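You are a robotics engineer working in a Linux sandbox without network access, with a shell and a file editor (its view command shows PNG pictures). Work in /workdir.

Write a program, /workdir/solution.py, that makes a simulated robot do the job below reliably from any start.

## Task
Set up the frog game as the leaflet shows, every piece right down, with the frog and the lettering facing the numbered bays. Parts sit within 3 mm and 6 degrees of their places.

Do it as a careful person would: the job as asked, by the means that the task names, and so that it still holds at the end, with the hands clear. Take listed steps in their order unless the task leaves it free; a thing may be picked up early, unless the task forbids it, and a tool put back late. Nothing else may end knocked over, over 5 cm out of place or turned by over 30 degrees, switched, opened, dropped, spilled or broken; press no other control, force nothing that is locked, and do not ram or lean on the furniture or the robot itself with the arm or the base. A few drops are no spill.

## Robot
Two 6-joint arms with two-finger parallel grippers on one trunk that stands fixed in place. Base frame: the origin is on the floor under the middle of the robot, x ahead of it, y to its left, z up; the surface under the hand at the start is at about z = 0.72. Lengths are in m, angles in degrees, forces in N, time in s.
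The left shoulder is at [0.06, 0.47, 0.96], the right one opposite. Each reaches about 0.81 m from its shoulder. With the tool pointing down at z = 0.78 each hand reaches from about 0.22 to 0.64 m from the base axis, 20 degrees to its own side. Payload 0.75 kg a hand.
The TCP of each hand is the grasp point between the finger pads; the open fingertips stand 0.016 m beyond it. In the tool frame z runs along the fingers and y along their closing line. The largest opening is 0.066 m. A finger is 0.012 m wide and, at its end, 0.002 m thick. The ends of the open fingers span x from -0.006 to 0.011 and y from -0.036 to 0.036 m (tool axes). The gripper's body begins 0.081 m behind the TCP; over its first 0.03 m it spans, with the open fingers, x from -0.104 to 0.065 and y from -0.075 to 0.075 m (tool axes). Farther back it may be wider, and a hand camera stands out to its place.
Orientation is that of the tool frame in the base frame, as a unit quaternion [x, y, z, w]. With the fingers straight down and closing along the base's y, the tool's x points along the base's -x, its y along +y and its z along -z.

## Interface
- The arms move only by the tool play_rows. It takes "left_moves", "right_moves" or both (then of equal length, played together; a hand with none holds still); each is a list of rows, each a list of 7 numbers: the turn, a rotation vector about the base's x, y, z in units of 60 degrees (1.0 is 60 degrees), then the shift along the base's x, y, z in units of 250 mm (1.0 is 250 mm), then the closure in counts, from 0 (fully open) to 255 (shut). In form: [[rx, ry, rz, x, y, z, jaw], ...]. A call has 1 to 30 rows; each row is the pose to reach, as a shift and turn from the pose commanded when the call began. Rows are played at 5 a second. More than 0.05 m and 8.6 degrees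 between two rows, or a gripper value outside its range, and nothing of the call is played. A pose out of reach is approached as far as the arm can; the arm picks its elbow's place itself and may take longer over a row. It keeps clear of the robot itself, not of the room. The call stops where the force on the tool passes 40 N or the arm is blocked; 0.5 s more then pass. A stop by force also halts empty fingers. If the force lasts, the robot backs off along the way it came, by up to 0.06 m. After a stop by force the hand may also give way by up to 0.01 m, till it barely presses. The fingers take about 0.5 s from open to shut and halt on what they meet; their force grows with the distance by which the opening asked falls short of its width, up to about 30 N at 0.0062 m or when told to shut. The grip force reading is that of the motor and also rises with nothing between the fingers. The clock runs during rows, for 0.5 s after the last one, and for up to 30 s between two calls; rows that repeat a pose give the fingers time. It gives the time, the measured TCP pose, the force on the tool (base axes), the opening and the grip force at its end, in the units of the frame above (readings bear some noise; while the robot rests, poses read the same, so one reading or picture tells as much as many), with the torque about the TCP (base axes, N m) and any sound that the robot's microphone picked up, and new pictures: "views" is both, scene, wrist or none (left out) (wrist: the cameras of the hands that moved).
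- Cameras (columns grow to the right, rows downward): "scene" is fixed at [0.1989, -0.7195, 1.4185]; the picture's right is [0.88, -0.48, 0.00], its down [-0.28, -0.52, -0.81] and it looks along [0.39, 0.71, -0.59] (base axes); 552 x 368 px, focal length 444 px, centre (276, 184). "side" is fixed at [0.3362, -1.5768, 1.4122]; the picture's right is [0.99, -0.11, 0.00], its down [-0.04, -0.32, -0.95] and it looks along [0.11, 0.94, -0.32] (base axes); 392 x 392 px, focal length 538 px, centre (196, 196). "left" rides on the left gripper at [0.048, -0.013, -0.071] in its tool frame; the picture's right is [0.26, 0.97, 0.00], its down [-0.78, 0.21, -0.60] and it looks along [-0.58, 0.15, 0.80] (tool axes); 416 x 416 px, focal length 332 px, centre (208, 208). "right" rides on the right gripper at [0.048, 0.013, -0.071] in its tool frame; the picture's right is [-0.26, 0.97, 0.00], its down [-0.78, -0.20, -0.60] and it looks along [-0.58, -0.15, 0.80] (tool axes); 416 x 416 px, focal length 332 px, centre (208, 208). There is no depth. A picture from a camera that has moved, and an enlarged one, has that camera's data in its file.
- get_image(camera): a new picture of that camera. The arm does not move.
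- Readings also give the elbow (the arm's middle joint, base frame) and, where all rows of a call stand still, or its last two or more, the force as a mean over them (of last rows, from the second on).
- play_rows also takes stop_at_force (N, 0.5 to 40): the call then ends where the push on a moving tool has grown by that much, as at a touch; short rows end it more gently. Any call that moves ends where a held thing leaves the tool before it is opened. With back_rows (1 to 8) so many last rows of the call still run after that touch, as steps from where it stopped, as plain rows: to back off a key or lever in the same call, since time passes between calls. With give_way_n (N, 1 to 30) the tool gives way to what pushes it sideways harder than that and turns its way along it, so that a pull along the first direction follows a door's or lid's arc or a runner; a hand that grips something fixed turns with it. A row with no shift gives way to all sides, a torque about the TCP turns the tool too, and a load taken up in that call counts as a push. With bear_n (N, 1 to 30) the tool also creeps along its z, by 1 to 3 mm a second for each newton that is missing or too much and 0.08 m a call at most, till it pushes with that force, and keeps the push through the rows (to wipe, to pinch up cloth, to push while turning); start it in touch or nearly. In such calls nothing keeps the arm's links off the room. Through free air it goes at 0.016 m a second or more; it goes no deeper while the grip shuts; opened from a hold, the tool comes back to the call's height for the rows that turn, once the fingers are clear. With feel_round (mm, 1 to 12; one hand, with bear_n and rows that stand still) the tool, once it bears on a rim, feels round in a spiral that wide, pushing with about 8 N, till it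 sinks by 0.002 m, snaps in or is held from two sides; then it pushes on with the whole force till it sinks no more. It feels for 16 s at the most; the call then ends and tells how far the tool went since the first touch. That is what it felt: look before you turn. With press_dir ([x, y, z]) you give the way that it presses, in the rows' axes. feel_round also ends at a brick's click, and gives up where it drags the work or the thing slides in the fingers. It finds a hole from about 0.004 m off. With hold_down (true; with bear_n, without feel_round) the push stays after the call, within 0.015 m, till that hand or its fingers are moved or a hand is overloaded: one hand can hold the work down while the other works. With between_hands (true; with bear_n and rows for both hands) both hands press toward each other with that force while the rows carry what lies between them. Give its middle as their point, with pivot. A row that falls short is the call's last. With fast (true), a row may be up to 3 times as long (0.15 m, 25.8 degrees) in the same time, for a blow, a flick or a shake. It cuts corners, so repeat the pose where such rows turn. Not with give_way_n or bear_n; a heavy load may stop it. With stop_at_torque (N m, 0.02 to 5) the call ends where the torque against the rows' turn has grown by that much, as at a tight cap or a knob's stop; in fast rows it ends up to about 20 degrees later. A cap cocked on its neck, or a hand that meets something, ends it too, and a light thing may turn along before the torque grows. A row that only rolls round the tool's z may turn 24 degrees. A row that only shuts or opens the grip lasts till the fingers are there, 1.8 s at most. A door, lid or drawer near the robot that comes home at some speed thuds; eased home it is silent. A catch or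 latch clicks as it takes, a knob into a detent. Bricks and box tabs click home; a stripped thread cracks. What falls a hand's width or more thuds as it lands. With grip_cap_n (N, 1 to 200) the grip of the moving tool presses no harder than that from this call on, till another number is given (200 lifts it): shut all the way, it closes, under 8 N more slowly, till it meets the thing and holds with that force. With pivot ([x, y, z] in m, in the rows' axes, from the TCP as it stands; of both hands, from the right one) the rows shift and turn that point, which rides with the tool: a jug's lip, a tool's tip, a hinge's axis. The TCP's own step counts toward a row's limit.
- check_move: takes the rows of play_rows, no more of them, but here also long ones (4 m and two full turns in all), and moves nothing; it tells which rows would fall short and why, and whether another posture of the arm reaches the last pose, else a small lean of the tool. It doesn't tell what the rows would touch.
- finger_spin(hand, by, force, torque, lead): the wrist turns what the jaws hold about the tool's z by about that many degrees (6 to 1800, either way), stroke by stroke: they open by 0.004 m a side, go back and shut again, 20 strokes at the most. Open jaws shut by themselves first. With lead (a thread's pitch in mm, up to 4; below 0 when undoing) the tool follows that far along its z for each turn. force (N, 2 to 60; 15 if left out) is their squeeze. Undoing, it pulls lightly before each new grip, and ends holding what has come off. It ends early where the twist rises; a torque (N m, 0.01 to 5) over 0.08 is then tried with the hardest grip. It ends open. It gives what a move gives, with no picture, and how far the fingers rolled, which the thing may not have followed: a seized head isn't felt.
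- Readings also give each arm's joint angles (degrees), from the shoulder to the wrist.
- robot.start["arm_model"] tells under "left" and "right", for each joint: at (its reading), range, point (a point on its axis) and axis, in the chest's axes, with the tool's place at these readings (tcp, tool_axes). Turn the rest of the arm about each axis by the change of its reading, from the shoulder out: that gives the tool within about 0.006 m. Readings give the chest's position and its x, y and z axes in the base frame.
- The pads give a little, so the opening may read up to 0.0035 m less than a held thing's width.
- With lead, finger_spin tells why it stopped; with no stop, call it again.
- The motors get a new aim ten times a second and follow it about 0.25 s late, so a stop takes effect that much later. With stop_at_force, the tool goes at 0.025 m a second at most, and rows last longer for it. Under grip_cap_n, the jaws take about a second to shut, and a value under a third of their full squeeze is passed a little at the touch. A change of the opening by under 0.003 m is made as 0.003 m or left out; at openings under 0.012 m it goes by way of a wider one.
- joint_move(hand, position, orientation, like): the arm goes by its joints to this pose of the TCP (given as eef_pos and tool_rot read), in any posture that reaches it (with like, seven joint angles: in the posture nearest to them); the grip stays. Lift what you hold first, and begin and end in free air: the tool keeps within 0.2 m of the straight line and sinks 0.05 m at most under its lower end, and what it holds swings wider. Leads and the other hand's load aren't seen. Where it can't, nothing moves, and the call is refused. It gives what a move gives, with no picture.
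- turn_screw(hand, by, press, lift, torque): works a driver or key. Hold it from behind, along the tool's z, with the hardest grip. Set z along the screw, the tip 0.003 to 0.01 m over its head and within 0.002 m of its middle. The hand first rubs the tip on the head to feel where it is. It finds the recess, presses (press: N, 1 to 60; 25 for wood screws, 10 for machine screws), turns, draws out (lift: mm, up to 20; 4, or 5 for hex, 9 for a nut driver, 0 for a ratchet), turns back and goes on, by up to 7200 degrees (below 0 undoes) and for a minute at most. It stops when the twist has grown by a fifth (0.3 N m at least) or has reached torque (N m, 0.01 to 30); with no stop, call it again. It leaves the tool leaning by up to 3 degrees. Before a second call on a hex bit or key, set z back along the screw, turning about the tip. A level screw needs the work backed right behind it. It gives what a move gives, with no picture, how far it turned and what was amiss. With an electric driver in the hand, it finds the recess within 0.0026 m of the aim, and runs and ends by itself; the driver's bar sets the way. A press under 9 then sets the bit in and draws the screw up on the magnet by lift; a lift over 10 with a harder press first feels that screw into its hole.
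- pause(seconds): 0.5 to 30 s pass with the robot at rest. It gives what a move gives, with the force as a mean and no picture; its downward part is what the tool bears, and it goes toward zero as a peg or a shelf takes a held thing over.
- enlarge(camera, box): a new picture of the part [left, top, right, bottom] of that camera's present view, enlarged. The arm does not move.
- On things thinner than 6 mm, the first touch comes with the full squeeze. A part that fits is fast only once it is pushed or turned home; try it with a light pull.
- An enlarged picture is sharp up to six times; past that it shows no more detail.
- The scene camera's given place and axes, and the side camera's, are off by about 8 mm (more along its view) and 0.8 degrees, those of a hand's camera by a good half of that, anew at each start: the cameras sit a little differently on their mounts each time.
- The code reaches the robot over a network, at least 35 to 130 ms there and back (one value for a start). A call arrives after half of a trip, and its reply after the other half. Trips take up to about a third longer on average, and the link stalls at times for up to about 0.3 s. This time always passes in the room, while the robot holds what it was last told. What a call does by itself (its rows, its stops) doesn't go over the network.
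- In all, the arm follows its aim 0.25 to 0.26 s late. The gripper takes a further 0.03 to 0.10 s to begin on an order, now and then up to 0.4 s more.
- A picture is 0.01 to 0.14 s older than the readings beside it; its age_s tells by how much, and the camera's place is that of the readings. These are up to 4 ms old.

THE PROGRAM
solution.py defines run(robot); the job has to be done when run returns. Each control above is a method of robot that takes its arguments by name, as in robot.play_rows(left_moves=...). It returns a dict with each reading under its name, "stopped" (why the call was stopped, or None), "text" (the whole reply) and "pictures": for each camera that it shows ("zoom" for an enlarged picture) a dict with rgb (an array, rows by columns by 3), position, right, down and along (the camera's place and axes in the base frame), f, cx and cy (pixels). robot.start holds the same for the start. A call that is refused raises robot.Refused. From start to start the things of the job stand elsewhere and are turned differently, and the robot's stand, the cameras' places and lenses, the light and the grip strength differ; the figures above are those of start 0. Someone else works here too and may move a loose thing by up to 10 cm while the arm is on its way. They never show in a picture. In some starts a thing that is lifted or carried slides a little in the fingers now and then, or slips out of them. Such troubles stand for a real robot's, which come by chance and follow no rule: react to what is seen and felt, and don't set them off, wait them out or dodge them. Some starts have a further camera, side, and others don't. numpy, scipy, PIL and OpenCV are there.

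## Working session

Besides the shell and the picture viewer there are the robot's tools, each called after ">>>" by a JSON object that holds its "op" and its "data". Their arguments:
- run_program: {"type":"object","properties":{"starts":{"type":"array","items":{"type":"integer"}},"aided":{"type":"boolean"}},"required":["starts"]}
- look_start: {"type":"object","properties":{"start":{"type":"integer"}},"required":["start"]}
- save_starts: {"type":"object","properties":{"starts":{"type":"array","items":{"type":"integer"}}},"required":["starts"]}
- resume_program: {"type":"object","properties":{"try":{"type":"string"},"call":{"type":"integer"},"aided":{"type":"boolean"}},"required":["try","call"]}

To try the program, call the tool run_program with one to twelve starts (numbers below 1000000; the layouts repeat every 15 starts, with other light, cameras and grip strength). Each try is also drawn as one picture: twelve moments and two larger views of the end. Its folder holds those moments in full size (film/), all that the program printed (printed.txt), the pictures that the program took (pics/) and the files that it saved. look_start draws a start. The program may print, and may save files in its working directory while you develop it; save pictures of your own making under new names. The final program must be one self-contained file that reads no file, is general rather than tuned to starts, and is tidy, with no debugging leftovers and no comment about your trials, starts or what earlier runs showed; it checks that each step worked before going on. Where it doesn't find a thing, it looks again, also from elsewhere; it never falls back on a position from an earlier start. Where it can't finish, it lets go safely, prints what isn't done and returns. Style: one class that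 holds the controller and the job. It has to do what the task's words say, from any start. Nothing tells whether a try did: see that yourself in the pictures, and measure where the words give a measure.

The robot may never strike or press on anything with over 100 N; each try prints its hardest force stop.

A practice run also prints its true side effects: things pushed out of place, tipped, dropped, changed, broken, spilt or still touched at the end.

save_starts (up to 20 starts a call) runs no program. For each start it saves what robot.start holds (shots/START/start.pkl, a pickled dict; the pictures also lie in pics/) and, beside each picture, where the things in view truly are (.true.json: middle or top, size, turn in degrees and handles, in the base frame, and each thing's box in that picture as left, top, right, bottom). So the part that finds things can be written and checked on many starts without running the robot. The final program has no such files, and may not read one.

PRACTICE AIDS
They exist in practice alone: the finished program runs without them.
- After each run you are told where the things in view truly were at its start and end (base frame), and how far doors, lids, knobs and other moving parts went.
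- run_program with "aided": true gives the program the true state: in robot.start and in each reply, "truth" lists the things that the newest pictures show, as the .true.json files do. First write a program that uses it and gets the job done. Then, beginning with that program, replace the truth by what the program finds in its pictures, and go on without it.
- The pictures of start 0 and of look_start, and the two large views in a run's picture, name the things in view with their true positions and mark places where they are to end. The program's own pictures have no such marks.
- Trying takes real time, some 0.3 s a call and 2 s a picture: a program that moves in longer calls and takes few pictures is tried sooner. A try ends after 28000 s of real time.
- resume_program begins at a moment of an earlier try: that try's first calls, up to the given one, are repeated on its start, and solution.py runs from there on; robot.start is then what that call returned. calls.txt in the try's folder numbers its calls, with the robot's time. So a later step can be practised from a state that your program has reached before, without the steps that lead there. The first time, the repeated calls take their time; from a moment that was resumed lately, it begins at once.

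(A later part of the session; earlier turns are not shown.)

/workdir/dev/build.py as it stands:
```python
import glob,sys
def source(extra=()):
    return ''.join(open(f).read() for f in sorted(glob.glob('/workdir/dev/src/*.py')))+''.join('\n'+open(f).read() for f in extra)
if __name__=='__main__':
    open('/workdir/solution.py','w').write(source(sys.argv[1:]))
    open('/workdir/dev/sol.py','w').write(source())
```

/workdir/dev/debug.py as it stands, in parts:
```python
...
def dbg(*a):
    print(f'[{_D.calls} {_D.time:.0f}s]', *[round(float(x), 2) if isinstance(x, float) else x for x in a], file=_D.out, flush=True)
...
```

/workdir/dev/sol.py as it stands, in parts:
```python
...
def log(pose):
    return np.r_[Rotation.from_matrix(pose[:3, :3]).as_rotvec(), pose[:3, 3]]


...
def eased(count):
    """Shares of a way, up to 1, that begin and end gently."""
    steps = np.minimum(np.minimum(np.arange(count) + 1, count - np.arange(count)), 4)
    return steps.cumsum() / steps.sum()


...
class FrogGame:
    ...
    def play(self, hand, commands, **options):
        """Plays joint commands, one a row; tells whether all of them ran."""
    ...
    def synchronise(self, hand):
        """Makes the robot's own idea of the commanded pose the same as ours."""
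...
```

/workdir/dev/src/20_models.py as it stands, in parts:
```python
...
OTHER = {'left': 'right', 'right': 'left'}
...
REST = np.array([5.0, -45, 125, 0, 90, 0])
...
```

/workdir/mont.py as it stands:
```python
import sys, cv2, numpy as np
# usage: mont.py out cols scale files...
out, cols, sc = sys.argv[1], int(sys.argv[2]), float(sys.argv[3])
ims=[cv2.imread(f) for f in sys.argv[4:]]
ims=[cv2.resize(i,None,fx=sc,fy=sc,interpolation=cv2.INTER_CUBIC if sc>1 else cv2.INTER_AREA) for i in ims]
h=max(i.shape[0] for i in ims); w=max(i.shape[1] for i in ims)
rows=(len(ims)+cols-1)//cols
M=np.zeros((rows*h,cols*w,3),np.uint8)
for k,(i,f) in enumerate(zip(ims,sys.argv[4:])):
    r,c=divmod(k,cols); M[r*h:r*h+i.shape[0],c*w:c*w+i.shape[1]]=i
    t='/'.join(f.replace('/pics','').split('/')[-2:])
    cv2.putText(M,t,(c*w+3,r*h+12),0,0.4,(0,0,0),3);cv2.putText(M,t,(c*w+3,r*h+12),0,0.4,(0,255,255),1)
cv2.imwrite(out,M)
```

>>> {"op": "run_program", "data": {"starts": [101,102,103,104,106,107,108,110,111,112], "aided": true}}

```text
start 101: the program ran to its end; ended at 381 s after 190 calls; force stops 0; side effects: none; picture: runs/019_start101/film.png
truly, at the start (base frame, m): frog game case middle [0.478, 0.019, 0.751], turned -91.0 degrees; back board middle [0.509, 0.355, 0.795], turned -108.0 degrees; side board middle [0.456, 0.372, 0.778], turned -108.0 degrees; side board middle [0.404, 0.389, 0.778], turned -108.0 degrees; brass hoop middle [0.4, -0.213, 0.763], turned -90.0 degrees; mill post middle [0.48, -0.188, 0.758], turned -90.0 degrees; brass hoop middle [0.4, -0.303, 0.763], turned -90.0 degrees; mill post middle [0.48, -0.238, 0.758], turned -90.0 degrees; mill wheel middle [0.584, -0.241, 0.735], turned -82.0 degrees; iron frog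 middle [0.766, -0.259, 0.765], turned -116.0 degrees; fittings block middle [0.445, -0.258, 0.731], turned -90.0 degrees; board rack middle [0.456, 0.372, 0.731], turned -108.0 degrees
truly, at the end (base frame, m): frog game case middle [0.478, 0.019, 0.751], turned -91.0 degrees; back board middle [0.509, 0.355, 0.795], turned -108.0 degrees; side board middle [0.456, 0.372, 0.778], turned -108.0 degrees; side board middle [0.404, 0.389, 0.778], turned -108.0 degrees; brass hoop middle [0.4, -0.213, 0.763], turned -90.0 degrees; mill post middle [0.48, -0.188, 0.758], turned -90.0 degrees; brass hoop middle [0.4, -0.303, 0.763], turned -90.0 degrees; mill post middle [0.48, -0.238, 0.758], turned -90.0 degrees; mill wheel middle [0.584, -0.241, 0.735], turned -82.0 degrees; iron frog middle [0.701, -0.29, 0.745], turned 32.0 degrees; board rack middle [0.456, 0.372, 0.731], turned -108.0 degrees
the fingers did not close on the frog as they should
cannot find: frog
cannot find: frog
cannot find: frog
py", line 1667, in run
    self.advance(self.pending()[0])
    ~~~~~~~~~~~~^^^^^^^^^^^^^^^^^^^
  File "solution.py", line 1753, in new
    show(g, *a); return old(g, *a, **k)
                        ~~~^^^^^^^^^^^^
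  File "solution.py", line 1610, in advance
    self.inspect(self.viewer(name), self.root(name), 1)
    ~~~~~~~~~~~~^^^^^^^^^^^^^^^^^^^^^^^^^^^^^^^^^^^^^^^
  File "solution.py", line 1030, in inspect
    self.seek([name], hand)
    ~~~~~~~~~^^^^^^^^^^^^^^
  File "solution.py", line 1013, in seek
    raise Setback('cannot find: ' + ', '.join(missing))
RuntimeError: cannot find: frog

calls 190 pics 88 cpu 47

start 102: the program ran to its end; ended at 189 s after 70 calls; force stops 2, the hardest at 40 N; side effects: frog frog is still touched; frog frog does not stay where it was left; picture: runs/019_start102/film.png
truly, at the start (base frame, m): frog game case middle [0.38, 0.058, 0.751], turned -99.0 degrees; back board middle [0.574, 0.37, 0.795], turned -109.0 degrees; side board middle [0.522, 0.387, 0.778], turned -109.0 degrees; side board middle [0.469, 0.405, 0.778], turned -109.0 degrees; brass hoop middle [0.579, -0.245, 0.763], turned -82.0 degrees; mill post middle [0.655, -0.209, 0.758], turned -82.0 degrees; brass hoop middle [0.591, -0.334, 0.763], turned -82.0 degrees; mill post middle [0.662, -0.259, 0.758], turned -82.0 degrees; mill wheel middle [0.458, -0.198, 0.735], turned -78.0 degrees; iron frog middle [0.319, -0.173, 0.765], turned 168.0 degrees; fittings block middle [0.63, -0.283, 0.731], turned -82.0 degrees; board rack middle [0.522, 0.387, 0.731], turned -109.0 degrees
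truly, at the end (base frame, m): frog game case middle [0.38, 0.058, 0.751], turned -99.0 degrees; back board middle [0.574, 0.37, 0.795], turned -109.0 degrees; side board middle [0.522, 0.387, 0.778], turned -109.0 degrees; side board middle [0.469, 0.405, 0.778], turned -109.0 degrees; brass hoop middle [0.579, -0.245, 0.763], turned -82.0 degrees; mill post middle [0.655, -0.209, 0.758], turned -82.0 degrees; brass hoop middle [0.591, -0.334, 0.763], turned -82.0 degrees; mill post middle [0.662, -0.259, 0.758], turned -82.0 degrees; mill wheel middle [0.458, -0.198, 0.735], turned -78.0 degrees; iron frog middle [0.263, -0.173, 0.776], turned -159.0 degrees; fittings block middle [0.63, -0.283, 0.731], turned -82.0 degrees
the left arm was stopped
k_off
    self.glide(hand, shift(z=LIFT - PEG) @ self.pose(hand), 15)
    ~~~~~~~~~~^^^^^^^^^^^^^^^^^^^^^^^^^^^^^^^^^^^^^^^^^^^^^^^^^
  File "solution.py", line 1731, in new
    t = time.process_time(); r = old(g, *a, **k); show(g, r, time.process_time() - t, *a); return r
                                 ~~~^^^^^^^^^^^^
  File "solution.py", line 1292, in glide
    self.follow(hand, self.commands(hand, path), 5)
    ~~~~~~~~~~~^^^^^^^^^^^^^^^^^^^^^^^^^^^^^^^^^^^^
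  File "solution.py", line 1274, in follow
    raise Setback(f'the {hand} arm was stopped')
RuntimeError: the left arm was stopped

calls 70 pics 18 cpu 12

start 103: the program ran to its end; ended at 265 s after 105 calls; force stops 0; side effects: none; picture: runs/019_start103/film.png
truly, at the start (base frame, m): frog game case middle [0.495, -0.062, 0.751], turned 21.0 degrees; back board middle [0.446, 0.246, 0.795], turned -102.0 degrees; side board middle [0.392, 0.257, 0.778], turned -102.0 degrees; side board middle [0.338, 0.268, 0.778], turned -102.0 degrees; brass hoop middle [0.449, -0.326, 0.763], turned -91.0 degrees; mill post middle [0.529, -0.302, 0.758], turned -91.0 degrees; brass hoop middle [0.447, -0.416, 0.763], turned -91.0 degrees; mill post middle [0.528, -0.352, 0.758], turned -91.0 degrees; mill wheel middle [0.71, -0.333, 0.735], turned 150.0 degrees; iron frog middle [0.526, -0.427, 0.773], turned -91.0 degrees; board rack middle [0.392, 0.257, 0.731], turned -102.0 degrees; fittings block middle [0.493, -0.372, 0.731], turned -91.0 degrees
truly, at the end (base frame, m): frog game case middle [0.495, -0.062, 0.751], turned 21.0 degrees; back board middle [0.446, 0.246, 0.795], turned -102.0 degrees; side board middle [0.392, 0.257, 0.778], turned -102.0 degrees; side board middle [0.338, 0.268, 0.778], turned -102.0 degrees; brass hoop middle [0.449, -0.326, 0.763], turned -91.0 degrees; mill post middle [0.529, -0.302, 0.758], turned -91.0 degrees; brass hoop middle [0.447, -0.416, 0.763], turned -91.0 degrees; mill post middle [0.528, -0.352, 0.758], turned -91.0 degrees; mill wheel middle [0.71, -0.333, 0.735], turned 150.0 degrees; iron frog middle [0.263, -0.145, 0.765], turned 6.0 degrees; fittings block middle [0.493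, -0.372, 0.731], turned -91.0 degrees; board rack middle [0.392, 0.257, 0.731], turned -102.0 degrees
the fingers did not close on the frog as they should
the fingers did not close on the frog as they should
the fingers did not close on the frog as they should
the fingers did not close on the frog as they should
)
                        ~~~^^^^^^^^^^^^
  File "solution.py", line 1630, in advance
    self.take(direct.hand, name, direct.grip)
    ~~~~~~~~~^^^^^^^^^^^^^^^^^^^^^^^^^^^^^^^^
  File "solution.py", line 1753, in new
    show(g, *a); return old(g, *a, **k)
                        ~~~^^^^^^^^^^^^
  File "solution.py", line 1435, in take
    self.close_in(hand, name, grip)
    ~~~~~~~~~~~~~^^^^^^^^^^^^^^^^^^
  File "solution.py", line 1423, in close_in
    raise Setback(f'the fingers did not close on the {name} as they should')
RuntimeError: the fingers did not close on the frog as they should

calls 105 pics 25 cpu 16

start 104: the program ran to its end; ended at 361 s after 184 calls; force stops 0; side effects: none; picture: runs/019_start104/film.png
truly, at the start (base frame, m): frog game case middle [0.508, 0.064, 0.751], turned -98.0 degrees; back board middle [0.483, 0.377, 0.795], turned -118.0 degrees; side board middle [0.434, 0.403, 0.778], turned -118.0 degrees; side board middle [0.386, 0.429, 0.778], turned -118.0 degrees; brass hoop middle [0.378, -0.167, 0.763], turned -95.0 degrees; mill post middle [0.46, -0.149, 0.758], turned -95.0 degrees; brass hoop middle [0.371, -0.257, 0.763], turned -95.0 degrees; mill post middle [0.456, -0.199, 0.758], turned -95.0 degrees; mill wheel middle [0.559, -0.203, 0.735], turned -158.0 degrees; iron frog middle [0.564, -0.374, 0.765], turned 172.0 degrees; fittings block middle [0.419, -0.216, 0.731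], turned -95.0 degrees
truly, at the end (base frame, m): frog game case middle [0.508, 0.064, 0.751], turned -98.0 degrees; back board middle [0.483, 0.377, 0.795], turned -118.0 degrees; side board middle [0.434, 0.403, 0.778], turned -118.0 degrees; side board middle [0.386, 0.429, 0.778], turned -118.0 degrees; brass hoop middle [0.378, -0.167, 0.763], turned -95.0 degrees; mill post middle [0.46, -0.149, 0.758], turned -95.0 degrees; brass hoop middle [0.371, -0.257, 0.763], turned -95.0 degrees; mill post middle [0.456, -0.199, 0.758], turned -95.0 degrees; mill wheel middle [0.559, -0.203, 0.735], turned -158.0 degrees; iron frog middle [0.631, -0.392, 0.745], turned -57.0 degrees; board rack middle [0.434, 0.403, 0.731], turned -118.0 degrees
the frog is not where it was
cannot find: frog
cannot find: frog
cannot find: frog
py", line 1667, in run
    self.advance(self.pending()[0])
    ~~~~~~~~~~~~^^^^^^^^^^^^^^^^^^^
  File "solution.py", line 1753, in new
    show(g, *a); return old(g, *a, **k)
                        ~~~^^^^^^^^^^^^
  File "solution.py", line 1610, in advance
    self.inspect(self.viewer(name), self.root(name), 1)
    ~~~~~~~~~~~~^^^^^^^^^^^^^^^^^^^^^^^^^^^^^^^^^^^^^^^
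  File "solution.py", line 1030, in inspect
    self.seek([name], hand)
    ~~~~~~~~~^^^^^^^^^^^^^^
  File "solution.py", line 1013, in seek
    raise Setback('cannot find: ' + ', '.join(missing))
RuntimeError: cannot find: frog

calls 184 pics 88 cpu 48

start 106: the program ran to its end; ended at 129 s after 47 calls; force stops 0; side effects: none; picture: runs/019_start106/film.png
truly, at the start (base frame, m): frog game case middle [0.47, -0.042, 0.751], turned 80.0 degrees; back board middle [0.716, 0.306, 0.795], turned -79.0 degrees; side board middle [0.662, 0.295, 0.778], turned -79.0 degrees; side board middle [0.608, 0.284, 0.778], turned -79.0 degrees; brass hoop middle [0.514, -0.284, 0.763], turned -100.0 degrees; mill post middle [0.598, -0.274, 0.758], turned -100.0 degrees; brass hoop middle [0.498, -0.373, 0.763], turned -100.0 degrees; mill post middle [0.589, -0.323, 0.758], turned -100.0 degrees; mill wheel middle [0.702, -0.284, 0.735], turned 16.0 degrees; iron frog middle [0.405, -0.281, 0.765], turned -14.0 degrees; fittings block middle [0.551, -0.337, 0.731], turned -100.0 degrees
truly, at the end (base frame, m): frog game case middle [0.47, -0.042, 0.751], turned 80.0 degrees; back board middle [0.716, 0.306, 0.795], turned -79.0 degrees; side board middle [0.662, 0.295, 0.778], turned -79.0 degrees; side board middle [0.608, 0.284, 0.778], turned -79.0 degrees; brass hoop middle [0.514, -0.284, 0.763], turned -100.0 degrees; mill post middle [0.598, -0.274, 0.758], turned -100.0 degrees; brass hoop middle [0.498, -0.373, 0.763], turned -100.0 degrees; mill post middle [0.589, -0.323, 0.758], turned -100.0 degrees; mill wheel middle [0.702, -0.284, 0.735], turned 16.0 degrees; iron frog middle [0.407, -0.293, 0.765], turned -9.0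 degrees; fittings block middle [0.551, -0.337, 0.731], turned -100.0 degrees
the right arm was stopped
he right arm was stopped

During handling of the above exception, another exception occurred:

Traceback (most recent call last):
  File "solution.py", line 1746, in run
    try: (experiment(g) if 'experiment' in globals() else g.run())
                                                          ~~~~~^^
  File "solution.py", line 1670, in run
    self.back_off()
    ~~~~~~~~~~~~~^^
  File "solution.py", line 1753, in new
    show(g, *a); return old(g, *a, **k)
                        ~~~^^^^^^^^^^^^
  File "solution.py", line 1654, in back_off
    raise ValueError('DROPPED')
ValueError: DROPPED

calls 47 pics 16 cpu 12

start 107: the program ran to its end; ended at 181 s after 68 calls; force stops 0; side effects: none; picture: runs/019_start107/film.png
truly, at the start (base frame, m): frog game case middle [0.536, -0.022, 0.751], turned -91.0 degrees; back board middle [0.594, 0.265, 0.795], turned -106.0 degrees; side board middle [0.542, 0.28, 0.778], turned -106.0 degrees; side board middle [0.489, 0.296, 0.778], turned -106.0 degrees; brass hoop middle [0.386, -0.232, 0.763], turned -92.0 degrees; mill post middle [0.467, -0.21, 0.758], turned -92.0 degrees; brass hoop middle [0.384, -0.322, 0.763], turned -92.0 degrees; mill post middle [0.466, -0.26, 0.758], turned -92.0 degrees; mill wheel middle [0.735, -0.305, 0.735], turned 77.0 degrees; iron frog middle [0.566, -0.394, 0.765], turned -89.0 degrees; fittings block middle [0.43, -0.278, 0.731], turned -92.0 degrees; board rack middle [0.542, 0.28, 0.731], turned -106.0 degrees
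truly, at the end (base frame, m): frog game case middle [0.605, -0.011, 0.751], turned -91.0 degrees; back board middle [0.594, 0.265, 0.795], turned -106.0 degrees; side board middle [0.542, 0.28, 0.778], turned -106.0 degrees; side board middle [0.489, 0.296, 0.778], turned -106.0 degrees; brass hoop middle [0.386, -0.232, 0.763], turned -92.0 degrees; mill post middle [0.467, -0.21, 0.758], turned -92.0 degrees; brass hoop middle [0.384, -0.322, 0.763], turned -92.0 degrees; mill post middle [0.466, -0.26, 0.758], turned -92.0 degrees; mill wheel middle [0.735, -0.305, 0.735], turned 77.0 degrees; iron frog middle [0.566, -0.394, 0.765], turned -89.0 degrees; fittings block middle [0.43, -0.278, 0.731], turned -92.0 degrees; leaflet middle [0.872, -0.015, 0.853], turned -86.0 degrees; board rack middle [0.542, 0.28, 0.731], turned -106.0 degrees
the case is not where it was
the case is not where it was
the case is not where it was
the case is not where it was
r, time.process_time() - t, *a); return r
                                 ~~~^^^^^^^^^^^^
  File "solution.py", line 1753, in new
    show(g, *a); return old(g, *a, **k)
                        ~~~^^^^^^^^^^^^
  File "solution.py", line 1557, in slide
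    self.close_in(hand, stroke.member, stroke.grip)
    ~~~~~~~~~~~~~^^^^^^^^^^^^^^^^^^^^^^^^^^^^^^^^^^
  File "solution.py", line 1416, in close_in
    self.confirm(hand, name)
    ~~~~~~~~~~~~^^^^^^^^^^^^
  File "solution.py", line 1406, in confirm
    raise Setback(f'the {name} is not where it was')
RuntimeError: the case is not where it was

calls 68 pics 22 cpu 22

start 108: the program ran to its end; ended at 6 s after 3 calls; force stops 0; side effects: none; picture: runs/019_start108/film.png
truly, at the start (base frame, m): frog game case middle [0.553, 0.032, 0.751], turned 6.0 degrees; back board middle [0.504, 0.311, 0.795], turned -93.0 degrees; side board middle [0.449, 0.315, 0.778], turned -93.0 degrees; side board middle [0.394, 0.318, 0.778], turned -93.0 degrees; brass hoop middle [0.465, -0.19, 0.763], turned -121.0 degrees; mill post middle [0.547, -0.21, 0.758], turned -121.0 degrees; brass hoop middle [0.419, -0.267, 0.763], turned -121.0 degrees; mill post middle [0.521, -0.253, 0.758], turned -121.0 degrees; mill wheel middle [0.673, -0.159, 0.735], turned -85.0 degrees; iron frog middle [0.746, -0.279, 0.765], turned -151.0 degrees; board rack middle [0.449, 0.315, 0.731], turned -93.0 degrees
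truly, at the end (base frame, m): frog game case middle [0.553, 0.032, 0.751], turned 6.0 degrees; back board middle [0.504, 0.311, 0.795], turned -93.0 degrees; side board middle [0.449, 0.315, 0.778], turned -93.0 degrees; side board middle [0.394, 0.318, 0.778], turned -93.0 degrees; brass hoop middle [0.465, -0.19, 0.763], turned -121.0 degrees; mill post middle [0.547, -0.21, 0.758], turned -121.0 degrees; brass hoop middle [0.419, -0.267, 0.763], turned -121.0 degrees; mill post middle [0.521, -0.253, 0.758], turned -121.0 degrees; mill wheel middle [0.673, -0.159, 0.735], turned -85.0 degrees; iron frog middle [0.746, -0.279, 0.765], turned -151.0 degrees; board rack middle [0.449, 0.315, 0.731], turned -93.0 degrees
Traceback (most recent call last):
  File "solution.py", line 1746, in run
    try: (experiment(g) if 'experiment' in globals() else g.run())
                                                          ~~~~~^^
  File "solution.py", line 1663, in run
    self.survey()
    ~~~~~~~~~~~^^
  File "solution.py", line 1581, in survey
    self.travel(hand, REST, False)
    ~~~~~~~~~~~^^^^^^^^^^^^^^^^^^^
  File "solution.py", line 1380, in travel
    raise Setback('there is no clear way')
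RuntimeError: there is no clear way

calls 3 pics 0 cpu 1

start 110: the program ran to its end; ended at 642 s after 245 calls; force stops 0; side effects: frog back is still touched; picture: runs/019_start110/film.png
truly, at the start (base frame, m): frog game case middle [0.373, -0.011, 0.751], turned 14.0 degrees; back board middle [0.678, 0.289, 0.795], turned -73.0 degrees; side board middle [0.625, 0.273, 0.778], turned -73.0 degrees; side board middle [0.572, 0.258, 0.778], turned -73.0 degrees; brass hoop middle [0.432, -0.296, 0.763], turned -127.0 degrees; mill post middle [0.51, -0.325, 0.758], turned -127.0 degrees; brass hoop middle [0.377, -0.367, 0.763], turned -127.0 degrees; mill post middle [0.48, -0.364, 0.758], turned -127.0 degrees; mill wheel middle [0.677, -0.196, 0.735], turned -158.0 degrees; iron frog middle [0.65, -0.399, 0.765], turned -64.0 degrees; fittings block middle [0.44, -0.359, 0.731], turned -127.0 degrees
truly, at the end (base frame, m): frog game case middle [0.373, -0.011, 0.751], turned 14.0 degrees; back board middle [0.677, 0.289, 0.84], turned -74.0 degrees; side board middle [0.625, 0.273, 0.778], turned -73.0 degrees; side board middle [0.572, 0.258, 0.778], turned -73.0 degrees; brass hoop middle [0.31, -0.091, 0.802], turned -167.0 degrees; mill post middle [0.36, -0.087, 0.797], turned 14.0 degrees; brass hoop middle [0.465, -0.053, 0.802], turned 13.0 degrees; mill post middle [0.42, -0.072, 0.797], turned 15.0 degrees; mill wheel middle [0.39, -0.08, 0.816], turned -167.0 degrees; iron frog middle [0.365, 0.022, 0.812], turned 14.0 degrees; board rack middle [0.625, 0.273, 0.731], turned -73.0 degrees; leaflet middle [0.886, 0.022, 0.853], turned -90.0 degrees; fittings block middle [0.44, -0.359, 0.731], turned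 -127.0 degrees
there is no clear way
there is no clear way
there is no clear way
there is no clear way
turn old(g, *a, **k)
                        ~~~^^^^^^^^^^^^
  File "solution.py", line 1615, in advance
    return self.seat(hand, name, 'case', direct.seat)
           ~~~~~~~~~^^^^^^^^^^^^^^^^^^^^^^^^^^^^^^^^^
  File "solution.py", line 1753, in new
    show(g, *a); return old(g, *a, **k)
                        ~~~^^^^^^^^^^^^
  File "solution.py", line 1518, in seat
    self.travel(hand, self.reach(hand, tool(LIFT)))
    ~~~~~~~~~~~^^^^^^^^^^^^^^^^^^^^^^^^^^^^^^^^^^^^
  File "solution.py", line 1380, in travel
    raise Setback('there is no clear way')
RuntimeError: there is no clear way

calls 245 pics 70 cpu 29

start 111: the program ran to its end; ended at 381 s after 137 calls; force stops 0; side effects: none; picture: runs/019_start111/film.png
truly, at the start (base frame, m): frog game case middle [0.474, 0.082, 0.751], turned -169.0 degrees; back board middle [0.724, 0.354, 0.795], turned -98.0 degrees; side board middle [0.67, 0.361, 0.778], turned -98.0 degrees; side board middle [0.615, 0.368, 0.778], turned -98.0 degrees; brass hoop middle [0.585, -0.232, 0.763], turned -85.0 degrees; mill post middle [0.663, -0.2, 0.758], turned -85.0 degrees; brass hoop middle [0.593, -0.321, 0.763], turned -85.0 degrees; mill post middle [0.667, -0.25, 0.758], turned -85.0 degrees; mill wheel middle [0.405, -0.141, 0.735], turned -91.0 degrees; iron frog middle [0.456, -0.292, 0.765], turned -48.0 degrees; fittings block middle [0.634, -0.273, 0.731], turned -85.0 degrees
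truly, at the end (base frame, m): frog game case middle [0.472, 0.082, 0.751], turned -169.0 degrees; back board middle [0.724, 0.354, 0.795], turned -98.0 degrees; side board middle [0.67, 0.361, 0.778], turned -98.0 degrees; side board middle [0.615, 0.368, 0.778], turned -98.0 degrees; brass hoop middle [0.585, -0.232, 0.763], turned -85.0 degrees; mill post middle [0.663, -0.2, 0.758], turned -85.0 degrees; brass hoop middle [0.593, -0.321, 0.763], turned -85.0 degrees; mill post middle [0.667, -0.25, 0.758], turned -85.0 degrees; mill wheel middle [0.405, -0.141, 0.735], turned -91.0 degrees; iron frog middle [0.479, 0.049, 0.812], turned -169.0 degrees; fittings block middle [0.634, -0.273, 0.731], turned -85.0 degrees; board rack middle [0.67, 0.361, 0.731], turned -98.0 degrees
the fingers did not close on the case as they should
the fingers did not close on the case as they should
the fingers did not close on the case as they should
the fingers did not close on the case as they should
t = time.process_time(); r = old(g, *a, **k); show(g, r, time.process_time() - t, *a); return r
                                 ~~~^^^^^^^^^^^^
  File "solution.py", line 1753, in new
    show(g, *a); return old(g, *a, **k)
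                        ~~~^^^^^^^^^^^^
  File "solution.py", line 1557, in slide
    self.close_in(hand, stroke.member, stroke.grip)
    ~~~~~~~~~~~~~^^^^^^^^^^^^^^^^^^^^^^^^^^^^^^^^^^
  File "solution.py", line 1423, in close_in
    raise Setback(f'the fingers did not close on the {name} as they should')
RuntimeError: the fingers did not close on the case as they should

calls 137 pics 32 cpu 26

start 112: the program ran to its end; ended at 227 s after 88 calls; force stops 0; side effects: none; picture: runs/019_start112/film.png
truly, at the start (base frame, m): frog game case middle [0.547, 0.036, 0.751], turned -95.0 degrees; back board middle [0.531, 0.361, 0.795], turned -93.0 degrees; side board middle [0.476, 0.364, 0.778], turned -93.0 degrees; side board middle [0.421, 0.367, 0.778], turned -93.0 degrees; brass hoop middle [0.45, -0.202, 0.763], turned -98.0 degrees; mill post middle [0.533, -0.188, 0.758], turned -98.0 degrees; brass hoop middle [0.438, -0.291, 0.763], turned -98.0 degrees; mill post middle [0.526, -0.237, 0.758], turned -98.0 degrees; mill wheel middle [0.672, -0.223, 0.735], turned 69.0 degrees; iron frog middle [0.284, 0.004, 0.765], turned 97.0 degrees; fittings block middle [0.489, -0.252, 0.731], turned -98.0 degrees; board rack middle [0.476, 0.364, 0.731], turned -93.0 degrees
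truly, at the end (base frame, m): frog game case middle [0.547, 0.036, 0.751], turned -95.0 degrees; back board middle [0.531, 0.361, 0.795], turned -93.0 degrees; side board middle [0.476, 0.364, 0.778], turned -93.0 degrees; side board middle [0.421, 0.367, 0.778], turned -93.0 degrees; brass hoop middle [0.45, -0.202, 0.763], turned -98.0 degrees; mill post middle [0.533, -0.188, 0.758], turned -98.0 degrees; brass hoop middle [0.438, -0.291, 0.763], turned -98.0 degrees; mill post middle [0.526, -0.237, 0.758], turned -98.0 degrees; mill wheel middle [0.672, -0.223, 0.735], turned 69.0 degrees; iron frog middle [0.282, 0.165, 0.765], turned 114.0 degrees; board rack middle [0.476, 0.364, 0.731], turned -93.0 degrees
there is no clear way
there is no clear way
there is no clear way
there is no clear way
grip)
    ~~~~~~~~~^^^^^^^^^^^^^^^^^^^^^^^^^^^^^^^^
  File "solution.py", line 1753, in new
    show(g, *a); return old(g, *a, **k)
                        ~~~^^^^^^^^^^^^
  File "solution.py", line 1435, in take
    self.close_in(hand, name, grip)
    ~~~~~~~~~~~~~^^^^^^^^^^^^^^^^^^
  File "solution.py", line 1415, in close_in
    self.travel(hand, self.reach(hand, tool(STANDOFF)), gap=grip.opening)
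    ~~~~~~~~~~~^^^^^^^^^^^^^^^^^^^^^^^^^^^^^^^^^^^^^^^^^^^^^^^^^^^^^^^^^^
  File "solution.py", line 1380, in travel
    raise Setback('there is no clear way')
RuntimeError: there is no clear way

calls 88 pics 27 cpu 32
```

```bash
cd /workdir; cat > dev/log.sh <<'EOF'
#!/bin/bash
# log.sh RUNPREFIX [pattern] [maxlines]
for d in runs/$1*; do echo "== $d"; grep -E "${2:-TAKE|SEAT|STAND|SLID|SETBACK|TRUEMOVE|REPLY|REFUSED|gap [a-z]+ 0|WORKED}" $d/dbg.txt | grep '^\[' | sed -E 's/ +/ /g; s/RuntimeError//' | cut -c1-${W:-170} | head -${3:-14}; done
EOF
chmod +x dev/log.sh; for s in 101 102 103 104 106 107 111 112; do dev/log.sh 019_start$s "" 10; done
```

```text
== runs/019_start101
[39 112s] TAKE right frog w 35.92 cost 7.0 z [ 0.64 0.42 -0.64] (764.6,-271.5,736.5 y-116.4)
[45 128s] gap right 0 16.2
[45 128s] SETBACK ('the fingers did not close on the frog as they should') [66.0, 16.2]
[51 139s] TRUEMOVE frog [ 766. -259. 765.] [ 701. -290. 745.] 32.0 96
[96 218s] SETBACK ('cannot find: frog') [66.0, 66.0]
[143 300s] SETBACK ('cannot find: frog') [66.0, 66.0]
[190 380s] SETBACK ('cannot find: frog') [66.0, 66.0]
== runs/019_start102
[40 110s] TAKE right frog w 41 cost 0.0 z [ 0. 0. -1.] (315.7,-175.6,736.2 y168.5)
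[46 127s] gap right 0 39.9
[48 134s] STAND right frog (262.5,-175.1,735.0 y-158.7)
[59 159s] TRUEMOVE frog [ 266. -173. 811.] [ 265. -171. 765.] -159.0 0
[59 159s] TAKE left frog w 41 cost 1.44 z [ 0.19 -0.46 -0.87] (263.1,-174.3,735.0 y-158.2)
[66 180s] gap left 0 40.3
[68 185s] REPLY play_rows stopped in row 2 (left hand): the force on the tool passed its limit at 40 N (the readings are from after the stop); the commanded pose is now t
[68 185s] SETBACK ('the left arm was stopped') [40.3, 65.9]
[69 186s] REPLY play_rows None {'stops so far': '1, the hardest at 40 N'} [2.2, -6.3, -9.7] [0.1, 1.0, -0.1]
[70 189s] REPLY play_rows stopped in row 9 (left hand): the force on the tool passed its limit at 40 N (the readings are from after the stop); the commanded pose is now t
== runs/019_start103
[39 109s] TAKE right frog w 41 cost 0.0 z [ 0. -0. -1.] (533.3,-425.9,740.6 y-90.6)
[45 124s] gap right 0 40.3
[47 131s] STAND right frog (259.1,-138.3,735.0 y10.1)
[59 161s] TRUEMOVE frog [ 263. -143. 811.] [ 262. -144. 765.] 10.0 0
[59 161s] TAKE left frog w 41 cost 1.44 z [ 0.09 -0.49 -0.87] (260.0,-137.3,735.1 y10.5)
[66 180s] gap left 0 51.8
[66 180s] SETBACK ('the fingers did not close on the frog as they should') [51.8, 65.9]
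[71 190s] TAKE left frog w 41 cost 1.44 z [ 0.09 -0.49 -0.87] (260.2,-137.5,735.1 y10.1)
[79 208s] gap left 0 51.0
[79 208s] SETBACK ('the fingers did not close on the frog as they should') [51.0, 65.9]
== runs/019_start104
[39 115s] TAKE right frog w 41 cost 0.0 z [-0. -0. -1.] (565.0,-379.9,736.4 y172.2)
[42 121s] TRUEMOVE frog [ 564. -374. 765.] [ 631. -392. 745.] -57.0 96
[42 121s] SETBACK ('the frog is not where it was') [66.1, 57.1]
[90 198s] SETBACK ('cannot find: frog') [66.1, 66.1]
[137 281s] SETBACK ('cannot find: frog') [66.1, 66.1]
[184 360s] SETBACK ('cannot find: frog') [66.1, 66.1]
== runs/019_start106
[40 110s] TAKE right frog w 41 cost 0.16 z [-0.04 -0.17 -0.98] (409.8,-271.8,736.6 y-14.3)
[46 126s] gap right 0 39.8
[47 128s] REPLY play_rows stopped in row 7 (right hand): the held thing left the tool; the commanded pose is now the measured one {'stopped in row 7 (right hand)': 'the h
[47 128s] SETBACK ('the right arm was stopped') [66.0, 0.0]
== runs/019_start107
[41 117s] SLIDE right case case w 43 at [78.98 10.34 2.2 ] (541.2,-17.4,782.1 y-90.3) -> (483.4,-16.9,782.1 y-99.5)
[46 132s] TRUEMOVE case [536. -22. 751.] [605. -11. 751.] -91.0 0
[46 132s] SETBACK ('the case is not where it was') [65.9, 58.9]
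[49 137s] SLIDE right case case w 43 at [78.98 10.34 2.2 ] (541.1,-17.5,782.1 y-90.3) -> (483.3,-17.0,782.1 y-99.5)
[54 152s] SETBACK ('the case is not where it was') [65.9, 58.9]
[57 157s] SLIDE right case case w 43 at [78.98 10.34 2.2 ] (541.1,-17.5,782.1 y-90.3) -> (483.4,-16.9,782.1 y-99.5)
[61 166s] SETBACK ('the case is not where it was') [65.9, 58.9]
[64 171s] SLIDE right case case w 43 at [78.98 10.34 2.2 ] (541.2,-17.4,782.1 y-90.3) -> (475.2,-16.9,782.1 y-100.8)
[68 181s] SETBACK ('the case is not where it was') [65.9, 58.9]
== runs/019_start111
[36 103s] TAKE right frog w 41 cost 0.0 z [-0. -0. -1.] (460.0,-286.8,736.3 y-47.3)
[43 124s] gap right 0 40.1
[45 130s] STAND right frog (257.0,23.4,735.0 y47.4)
[57 171s] TRUEMOVE frog [262. 20. 809.] [264. 21. 765.] 48.0 0
[57 171s] TAKE left frog w 41 cost 0.16 z [-0.13 0.12 -0.98] (257.7,25.5,735.0 y48.3)
[65 195s] gap left 0 40.1
[67 202s] SEAT left frog case (479.0,42.6,782.0 y-169.0)
[83 248s] WORKED frog None [ 0.15 0.1 -0.3 0.33 0.43 0.04] [ 7.2 -5.9 3. ]
[92 263s] SLIDE left case case w 43 at [76. 10. 3.] (471.6,81.8,782.0 y-169.0) -> (336.8,44.4,782.0 y-170.0)
[98 286s] gap left 0 37.7
== runs/019_start112
[51 133s] TAKE left frog w 41 cost 0.0 z [-0. 0. -1.] (281.8,5.0,736.3 y96.7)
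[58 152s] gap left 0 39.8
[60 160s] STAND left frog (279.5,164.5,735.0 y112.5)
[71 186s] TRUEMOVE frog [282. 164. 810.] [282. 165. 765.] 114.0 0
[71 186s] TAKE left frog w 41 cost 4.0 z [-0.7 -0.31 -0.64] (279.3,164.2,735.1 y113.6)
[73 195s] SETBACK ('there is no clear way') [56.8, 66.0]
[76 200s] TAKE left frog w 41 cost 4.0 z [-0.7 -0.31 -0.64] (279.2,164.1,735.1 y113.7)
[78 205s] SETBACK ('there is no clear way') [56.8, 66.0]
[81 211s] TAKE left frog w 41 cost 4.0 z [-0.7 -0.31 -0.64] (279.2,164.1,735.1 y113.7)
[83 216s] SETBACK ('there is no clear way') [56.8, 66.0]
```

```bash
cd /workdir
ls runs/019_start102/film/ | tr '\n' ' '; python3 mont.py tmp/a.png 2 1 $(ls runs/019_start102/film/* | tail -4); sed -n '/ADVANCE frog/,/SETBACK/p' runs/019_start101/dbg.txt | head -12 | cut -c1-160
```

```text
00_0s.png 01_13s.png 02_29s.png 03_44s.png 04_58s.png 05_70s.png 06_96s.png 07_113s.png 08_131s.png 09_150s.png 10_172s.png 11_189s.png [37 106s] ADVANCE frog
[39 112s] obs #15 right frog True 0.87/112 [-0.1 -0.1  0.4 -0.5 -5.4  4.3] err [-6.7 -9.9  1.7] yaw -0.4 tilt 0 0.1s
[39 112s] TAKE right frog w 35.92 cost 7.0 z [ 0.64  0.42 -0.64] (764.6,-271.5,736.5 y-116.4)
[40 115s] gap right 51.92 52.1
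[42 119s] obs #16 right frog True 0.84/78 0.85/78 [-0.   0.1  0.  -1.8 -0.3  0.7] err [-6.5 -9.1  1.6] yaw -0.3 tilt 0 0.1s
[43 122s] glide right [-0.51  0.24 -1.04] [-7.  -1.   4.8]
[44 126s] glide right [-0.88 -0.41 -1.97] [-18.2  -4.    5.2]
[44 126s] settle right [-0.88 -0.41 -1.97] [ 0.68 -0.36 -0.06] [ 13.  62.  51.  40.  25. -51.]
[45 128s] gap right 0 16.2
[45 128s] SETBACK RuntimeError('the fingers did not close on the frog as they should') [66.0, 16.2]
[48 134s] ADVANCE frog
[50 139s] gap right 66.0 66.0
```

View /workdir/tmp/a.png

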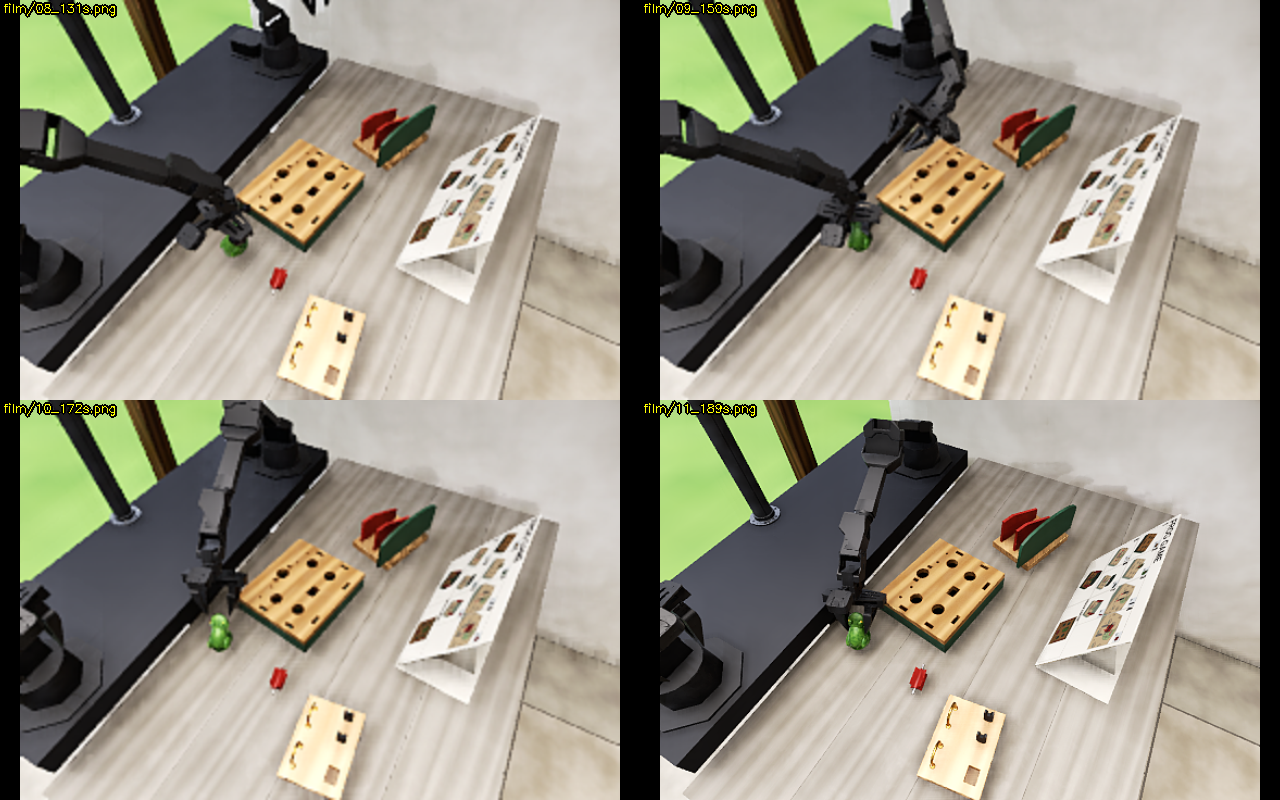

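```bash
cd /workdir && grep -A12 "TAKE left" runs/019_start102/dbg.txt | sed -E 's/ +/ /g; s/the force on the tool passed.*N.}//' | cut -c1-170; grep -h -B1 "settle" runs/019_*/dbg.txt runs/013*/dbg.txt | grep -v '^--' | paste - - | python3 -c "
import sys,re,numpy as np
R=[]
for l in sys.stdin:
    m=re.findall(r'\[([^\]]*)\]',l);R.append((float(m[-1].split()[2]),np.linalg.norm(np.array(m[2].split(),float))))
print([(int(a),int(b)) for a,b in sorted(R)[:30]])"; SC=1 COLS=3 python3 dev/view.py 019_start101 16:frog,right 17 18
```

```text
[59 159s] TAKE left frog w 41 cost 1.44 z [ 0.19 -0.46 -0.87] (263.1,-174.3,735.0 y-158.2)
[61 166s] gap left 57.0 57.0
[63 172s] obs #18 left frog True 0.80/90 0.80/90 [ 0.1 0. 0.2 -0.1 -0.8 0. ] err [-4.1 2.5 0.2] yaw 0.9 tilt 0 0.1s
[64 174s] glide left [-1.04 -0.36 -0.5 ] [-3.5 15.2 3.1]
[65 178s] glide left [-0.38 0.76 -1.15] [-4.8 17.1 4.5]
[65 178s] settle left [-0.38 0.76 -1.15] [-0.47 0.23 0.22] [73. 60. 51. -4. 39. 8.]
[66 180s] gap left 0 40.3
[67 184s] glide left [ -2.12 3.7 -16.68] [ 8.9 -32.3 -17.8]
[68 185s] REPLY play_rows stopped in row 2 (left hand): the force on the tool passed its limit at 40 N (the readings are from after the stop); the commanded pose is now t
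[68 185s] SETBACK RuntimeError('the left arm was stopped') [40.3, 65.9]
[69 186s] REPLY play_rows None {'stops so far': '1, the hardest at 40 N'} [2.2, -6.3, -9.7] [0.1, 1.0, -0.1]
[70 189s] REPLY play_rows stopped in row 9 (left hand): the force on the tool passed its limit at 40 N (the readings are from after the stop); the commanded pose is now t
[70 189s] Traceback (most recent call last):
[(44, 22), (46, 20), (47, 5), (48, 17), (50, 14), (50, 21), (51, 18), (51, 19), (52, 2), (52, 7), (53, 14), (53, 21), (54, 10), (55, 10), (57, 4), (57, 10), (57, 18), (58, 3), (58, 12), (58, 15), (60, 5), (66, 9), (66, 12), (66, 16), (67, 10), (67, 12), (68, 4), (68, 4), (68, 4), (68, 5)]
16 frog True
```

View /workdir/tmp/a.png

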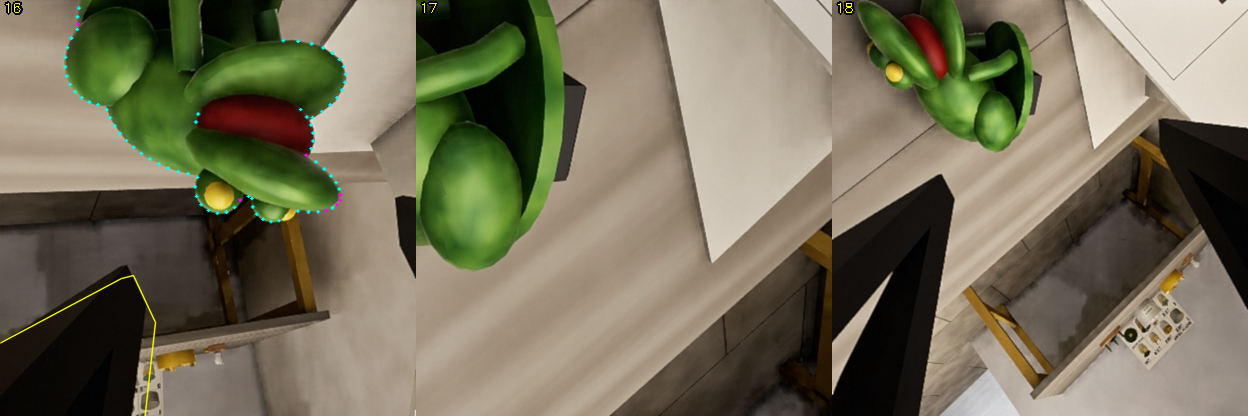

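```bash
cd /workdir
cat > dev/x2.py <<'EOF'
def experiment(g):
    out=[]
    def go(h,q,rows,tag,rest=3):
        a=g.arms[h]
        if not a.in_step: g.synchronise(h)
        r0,c0=a.read,a.command
        ok=g.play(h,[c0+(q-c0)*s for s in eased(rows)]+[q]*rest)
        out.append((h,tag,ok,r0,a.read,q,a.force))
    for h in ('right','left'):
        go(h,g.arms[h].command*[0,1,1,1,1,1]+[10,-10,0,0,0,0],15,'x');go(h,REST,15,'x')
    for h in OTHER:
        for q3 in (110,80,60,50,43):
            for q5 in (70,25):
                q=np.array([40,62-q3/2,q3,0,q5,0.]);go(h,q,15,'far')
                for d,rows in (((5,-8),10),((-5,8),10),((3,0),10),((-3,-2),10),((3,2),10),((-5,8),4),((5,-8),4)):
                    q=q+[0,*d,0,-sum(d),0];go(h,q,rows,(d,rows))
        go(h,REST,15,'x')
    pickle.dump(out,open('moves.pkl','wb'))
EOF
python3 dev/build.py dev/debug.py dev/x2.py
```

```text
(no output)
```

>>> {"op": "run_program", "data": {"starts": [102,20,101,111], "aided": true}}

```text
start 102: the program ran to its end; ended at 509 s after 168 calls; force stops 0; side effects: none; picture: runs/020_start102/film.png
truly, at the start (base frame, m): frog game case middle [0.38, 0.058, 0.751], turned -99.0 degrees; back board middle [0.574, 0.37, 0.795], turned -109.0 degrees; side board middle [0.522, 0.387, 0.778], turned -109.0 degrees; side board middle [0.469, 0.405, 0.778], turned -109.0 degrees; brass hoop middle [0.579, -0.245, 0.763], turned -82.0 degrees; mill post middle [0.655, -0.209, 0.758], turned -82.0 degrees; brass hoop middle [0.591, -0.334, 0.763], turned -82.0 degrees; mill post middle [0.662, -0.259, 0.758], turned -82.0 degrees; mill wheel middle [0.458, -0.198, 0.735], turned -78.0 degrees; iron frog middle [0.319, -0.173, 0.765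], turned 168.0 degrees; fittings block middle [0.63, -0.283, 0.731], turned -82.0 degrees; board rack middle [0.522, 0.387, 0.731], turned -109.0 degrees
truly, at the end (base frame, m): frog game case middle [0.38, 0.058, 0.751], turned -99.0 degrees; back board middle [0.574, 0.37, 0.795], turned -109.0 degrees; side board middle [0.522, 0.387, 0.778], turned -109.0 degrees; side board middle [0.469, 0.405, 0.778], turned -109.0 degrees; brass hoop middle [0.579, -0.245, 0.763], turned -82.0 degrees; mill post middle [0.655, -0.209, 0.758], turned -82.0 degrees; brass hoop middle [0.591, -0.334, 0.763], turned -82.0 degrees; mill post middle [0.662, -0.259, 0.758], turned -82.0 degrees; mill wheel middle [0.458, -0.198, 0.735], turned -78.0 degrees; iron frog middle [0.319, -0.173, 0.765], turned 168.0 degrees
calls 168 pics 0 cpu 2

start 20: the program ran to its end; ended at 509 s after 168 calls; force stops 0; side effects: none; picture: runs/020_start20/film.png
truly, at the start (base frame, m): frog game case middle [0.373, -0.011, 0.751], turned 14.0 degrees; back board middle [0.678, 0.289, 0.795], turned -73.0 degrees; side board middle [0.625, 0.273, 0.778], turned -73.0 degrees; side board middle [0.572, 0.258, 0.778], turned -73.0 degrees; brass hoop middle [0.432, -0.296, 0.763], turned -127.0 degrees; mill post middle [0.51, -0.325, 0.758], turned -127.0 degrees; brass hoop middle [0.377, -0.367, 0.763], turned -127.0 degrees; mill post middle [0.48, -0.364, 0.758], turned -127.0 degrees; mill wheel middle [0.677, -0.196, 0.735], turned -158.0 degrees; iron frog middle [0.65, -0.399, 0.765], turned -64.0 degrees; fittings block middle [0.44, -0.359, 0.731], turned -127.0 degrees
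truly, at the end (base frame, m): frog game case middle [0.373, -0.011, 0.751], turned 14.0 degrees; back board middle [0.678, 0.289, 0.795], turned -73.0 degrees; side board middle [0.625, 0.273, 0.778], turned -73.0 degrees; side board middle [0.572, 0.258, 0.778], turned -73.0 degrees; brass hoop middle [0.432, -0.296, 0.763], turned -127.0 degrees; mill post middle [0.51, -0.325, 0.758], turned -127.0 degrees; brass hoop middle [0.377, -0.367, 0.763], turned -127.0 degrees; mill post middle [0.48, -0.364, 0.758], turned -127.0 degrees; mill wheel middle [0.677, -0.196, 0.735], turned -158.0 degrees; iron frog middle [0.65, -0.399, 0.765], turned -64.0 degrees; fittings block middle [0.44, -0.359, 0.731], turned -127.0 degrees
calls 168 pics 0 cpu 2

start 101: the program ran to its end; ended at 513 s after 168 calls; force stops 0; side effects: none; picture: runs/020_start101/film.png
truly, at the start (base frame, m): frog game case middle [0.478, 0.019, 0.751], turned -91.0 degrees; back board middle [0.509, 0.355, 0.795], turned -108.0 degrees; side board middle [0.456, 0.372, 0.778], turned -108.0 degrees; side board middle [0.404, 0.389, 0.778], turned -108.0 degrees; brass hoop middle [0.4, -0.213, 0.763], turned -90.0 degrees; mill post middle [0.48, -0.188, 0.758], turned -90.0 degrees; brass hoop middle [0.4, -0.303, 0.763], turned -90.0 degrees; mill post middle [0.48, -0.238, 0.758], turned -90.0 degrees; mill wheel middle [0.584, -0.241, 0.735], turned -82.0 degrees; iron frog middle [0.766, -0.259, 0.765], turned -116.0 degrees; fittings block middle [0.445, -0.258, 0.731], turned -90.0 degrees; board rack middle [0.456, 0.372, 0.731], turned -108.0 degrees
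truly, at the end (base frame, m): frog game case middle [0.478, 0.019, 0.751], turned -91.0 degrees; back board middle [0.509, 0.355, 0.795], turned -108.0 degrees; side board middle [0.456, 0.372, 0.778], turned -108.0 degrees; side board middle [0.404, 0.389, 0.778], turned -108.0 degrees; brass hoop middle [0.4, -0.213, 0.763], turned -90.0 degrees; mill post middle [0.48, -0.188, 0.758], turned -90.0 degrees; brass hoop middle [0.4, -0.303, 0.763], turned -90.0 degrees; mill post middle [0.48, -0.238, 0.758], turned -90.0 degrees; mill wheel middle [0.584, -0.241, 0.735], turned -82.0 degrees; iron frog middle [0.766, -0.259, 0.765], turned -116.0 degrees; board rack middle [0.456, 0.372, 0.731], turned -108.0 degrees; fittings block middle [0.445, -0.258, 0.731], turned -90.0 degrees
calls 168 pics 0 cpu 2

start 111: the program ran to its end; ended at 511 s after 168 calls; force stops 0; side effects: none; picture: runs/020_start111/film.png
truly, at the start (base frame, m): frog game case middle [0.474, 0.082, 0.751], turned -169.0 degrees; back board middle [0.724, 0.354, 0.795], turned -98.0 degrees; side board middle [0.67, 0.361, 0.778], turned -98.0 degrees; side board middle [0.615, 0.368, 0.778], turned -98.0 degrees; brass hoop middle [0.585, -0.232, 0.763], turned -85.0 degrees; mill post middle [0.663, -0.2, 0.758], turned -85.0 degrees; brass hoop middle [0.593, -0.321, 0.763], turned -85.0 degrees; mill post middle [0.667, -0.25, 0.758], turned -85.0 degrees; mill wheel middle [0.405, -0.141, 0.735], turned -91.0 degrees; iron frog middle [0.456, -0.292, 0.765], turned -48.0 degrees; fittings block middle [0.634, -0.273, 0.731], turned -85.0 degrees
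truly, at the end (base frame, m): frog game case middle [0.474, 0.082, 0.751], turned -169.0 degrees; back board middle [0.724, 0.354, 0.795], turned -98.0 degrees; side board middle [0.67, 0.361, 0.778], turned -98.0 degrees; side board middle [0.615, 0.368, 0.778], turned -98.0 degrees; brass hoop middle [0.585, -0.232, 0.763], turned -85.0 degrees; mill post middle [0.663, -0.2, 0.758], turned -85.0 degrees; brass hoop middle [0.593, -0.321, 0.763], turned -85.0 degrees; mill post middle [0.667, -0.25, 0.758], turned -85.0 degrees; mill wheel middle [0.405, -0.141, 0.735], turned -91.0 degrees; iron frog middle [0.456, -0.292, 0.765], turned -48.0 degrees
calls 168 pics 0 cpu 2
```

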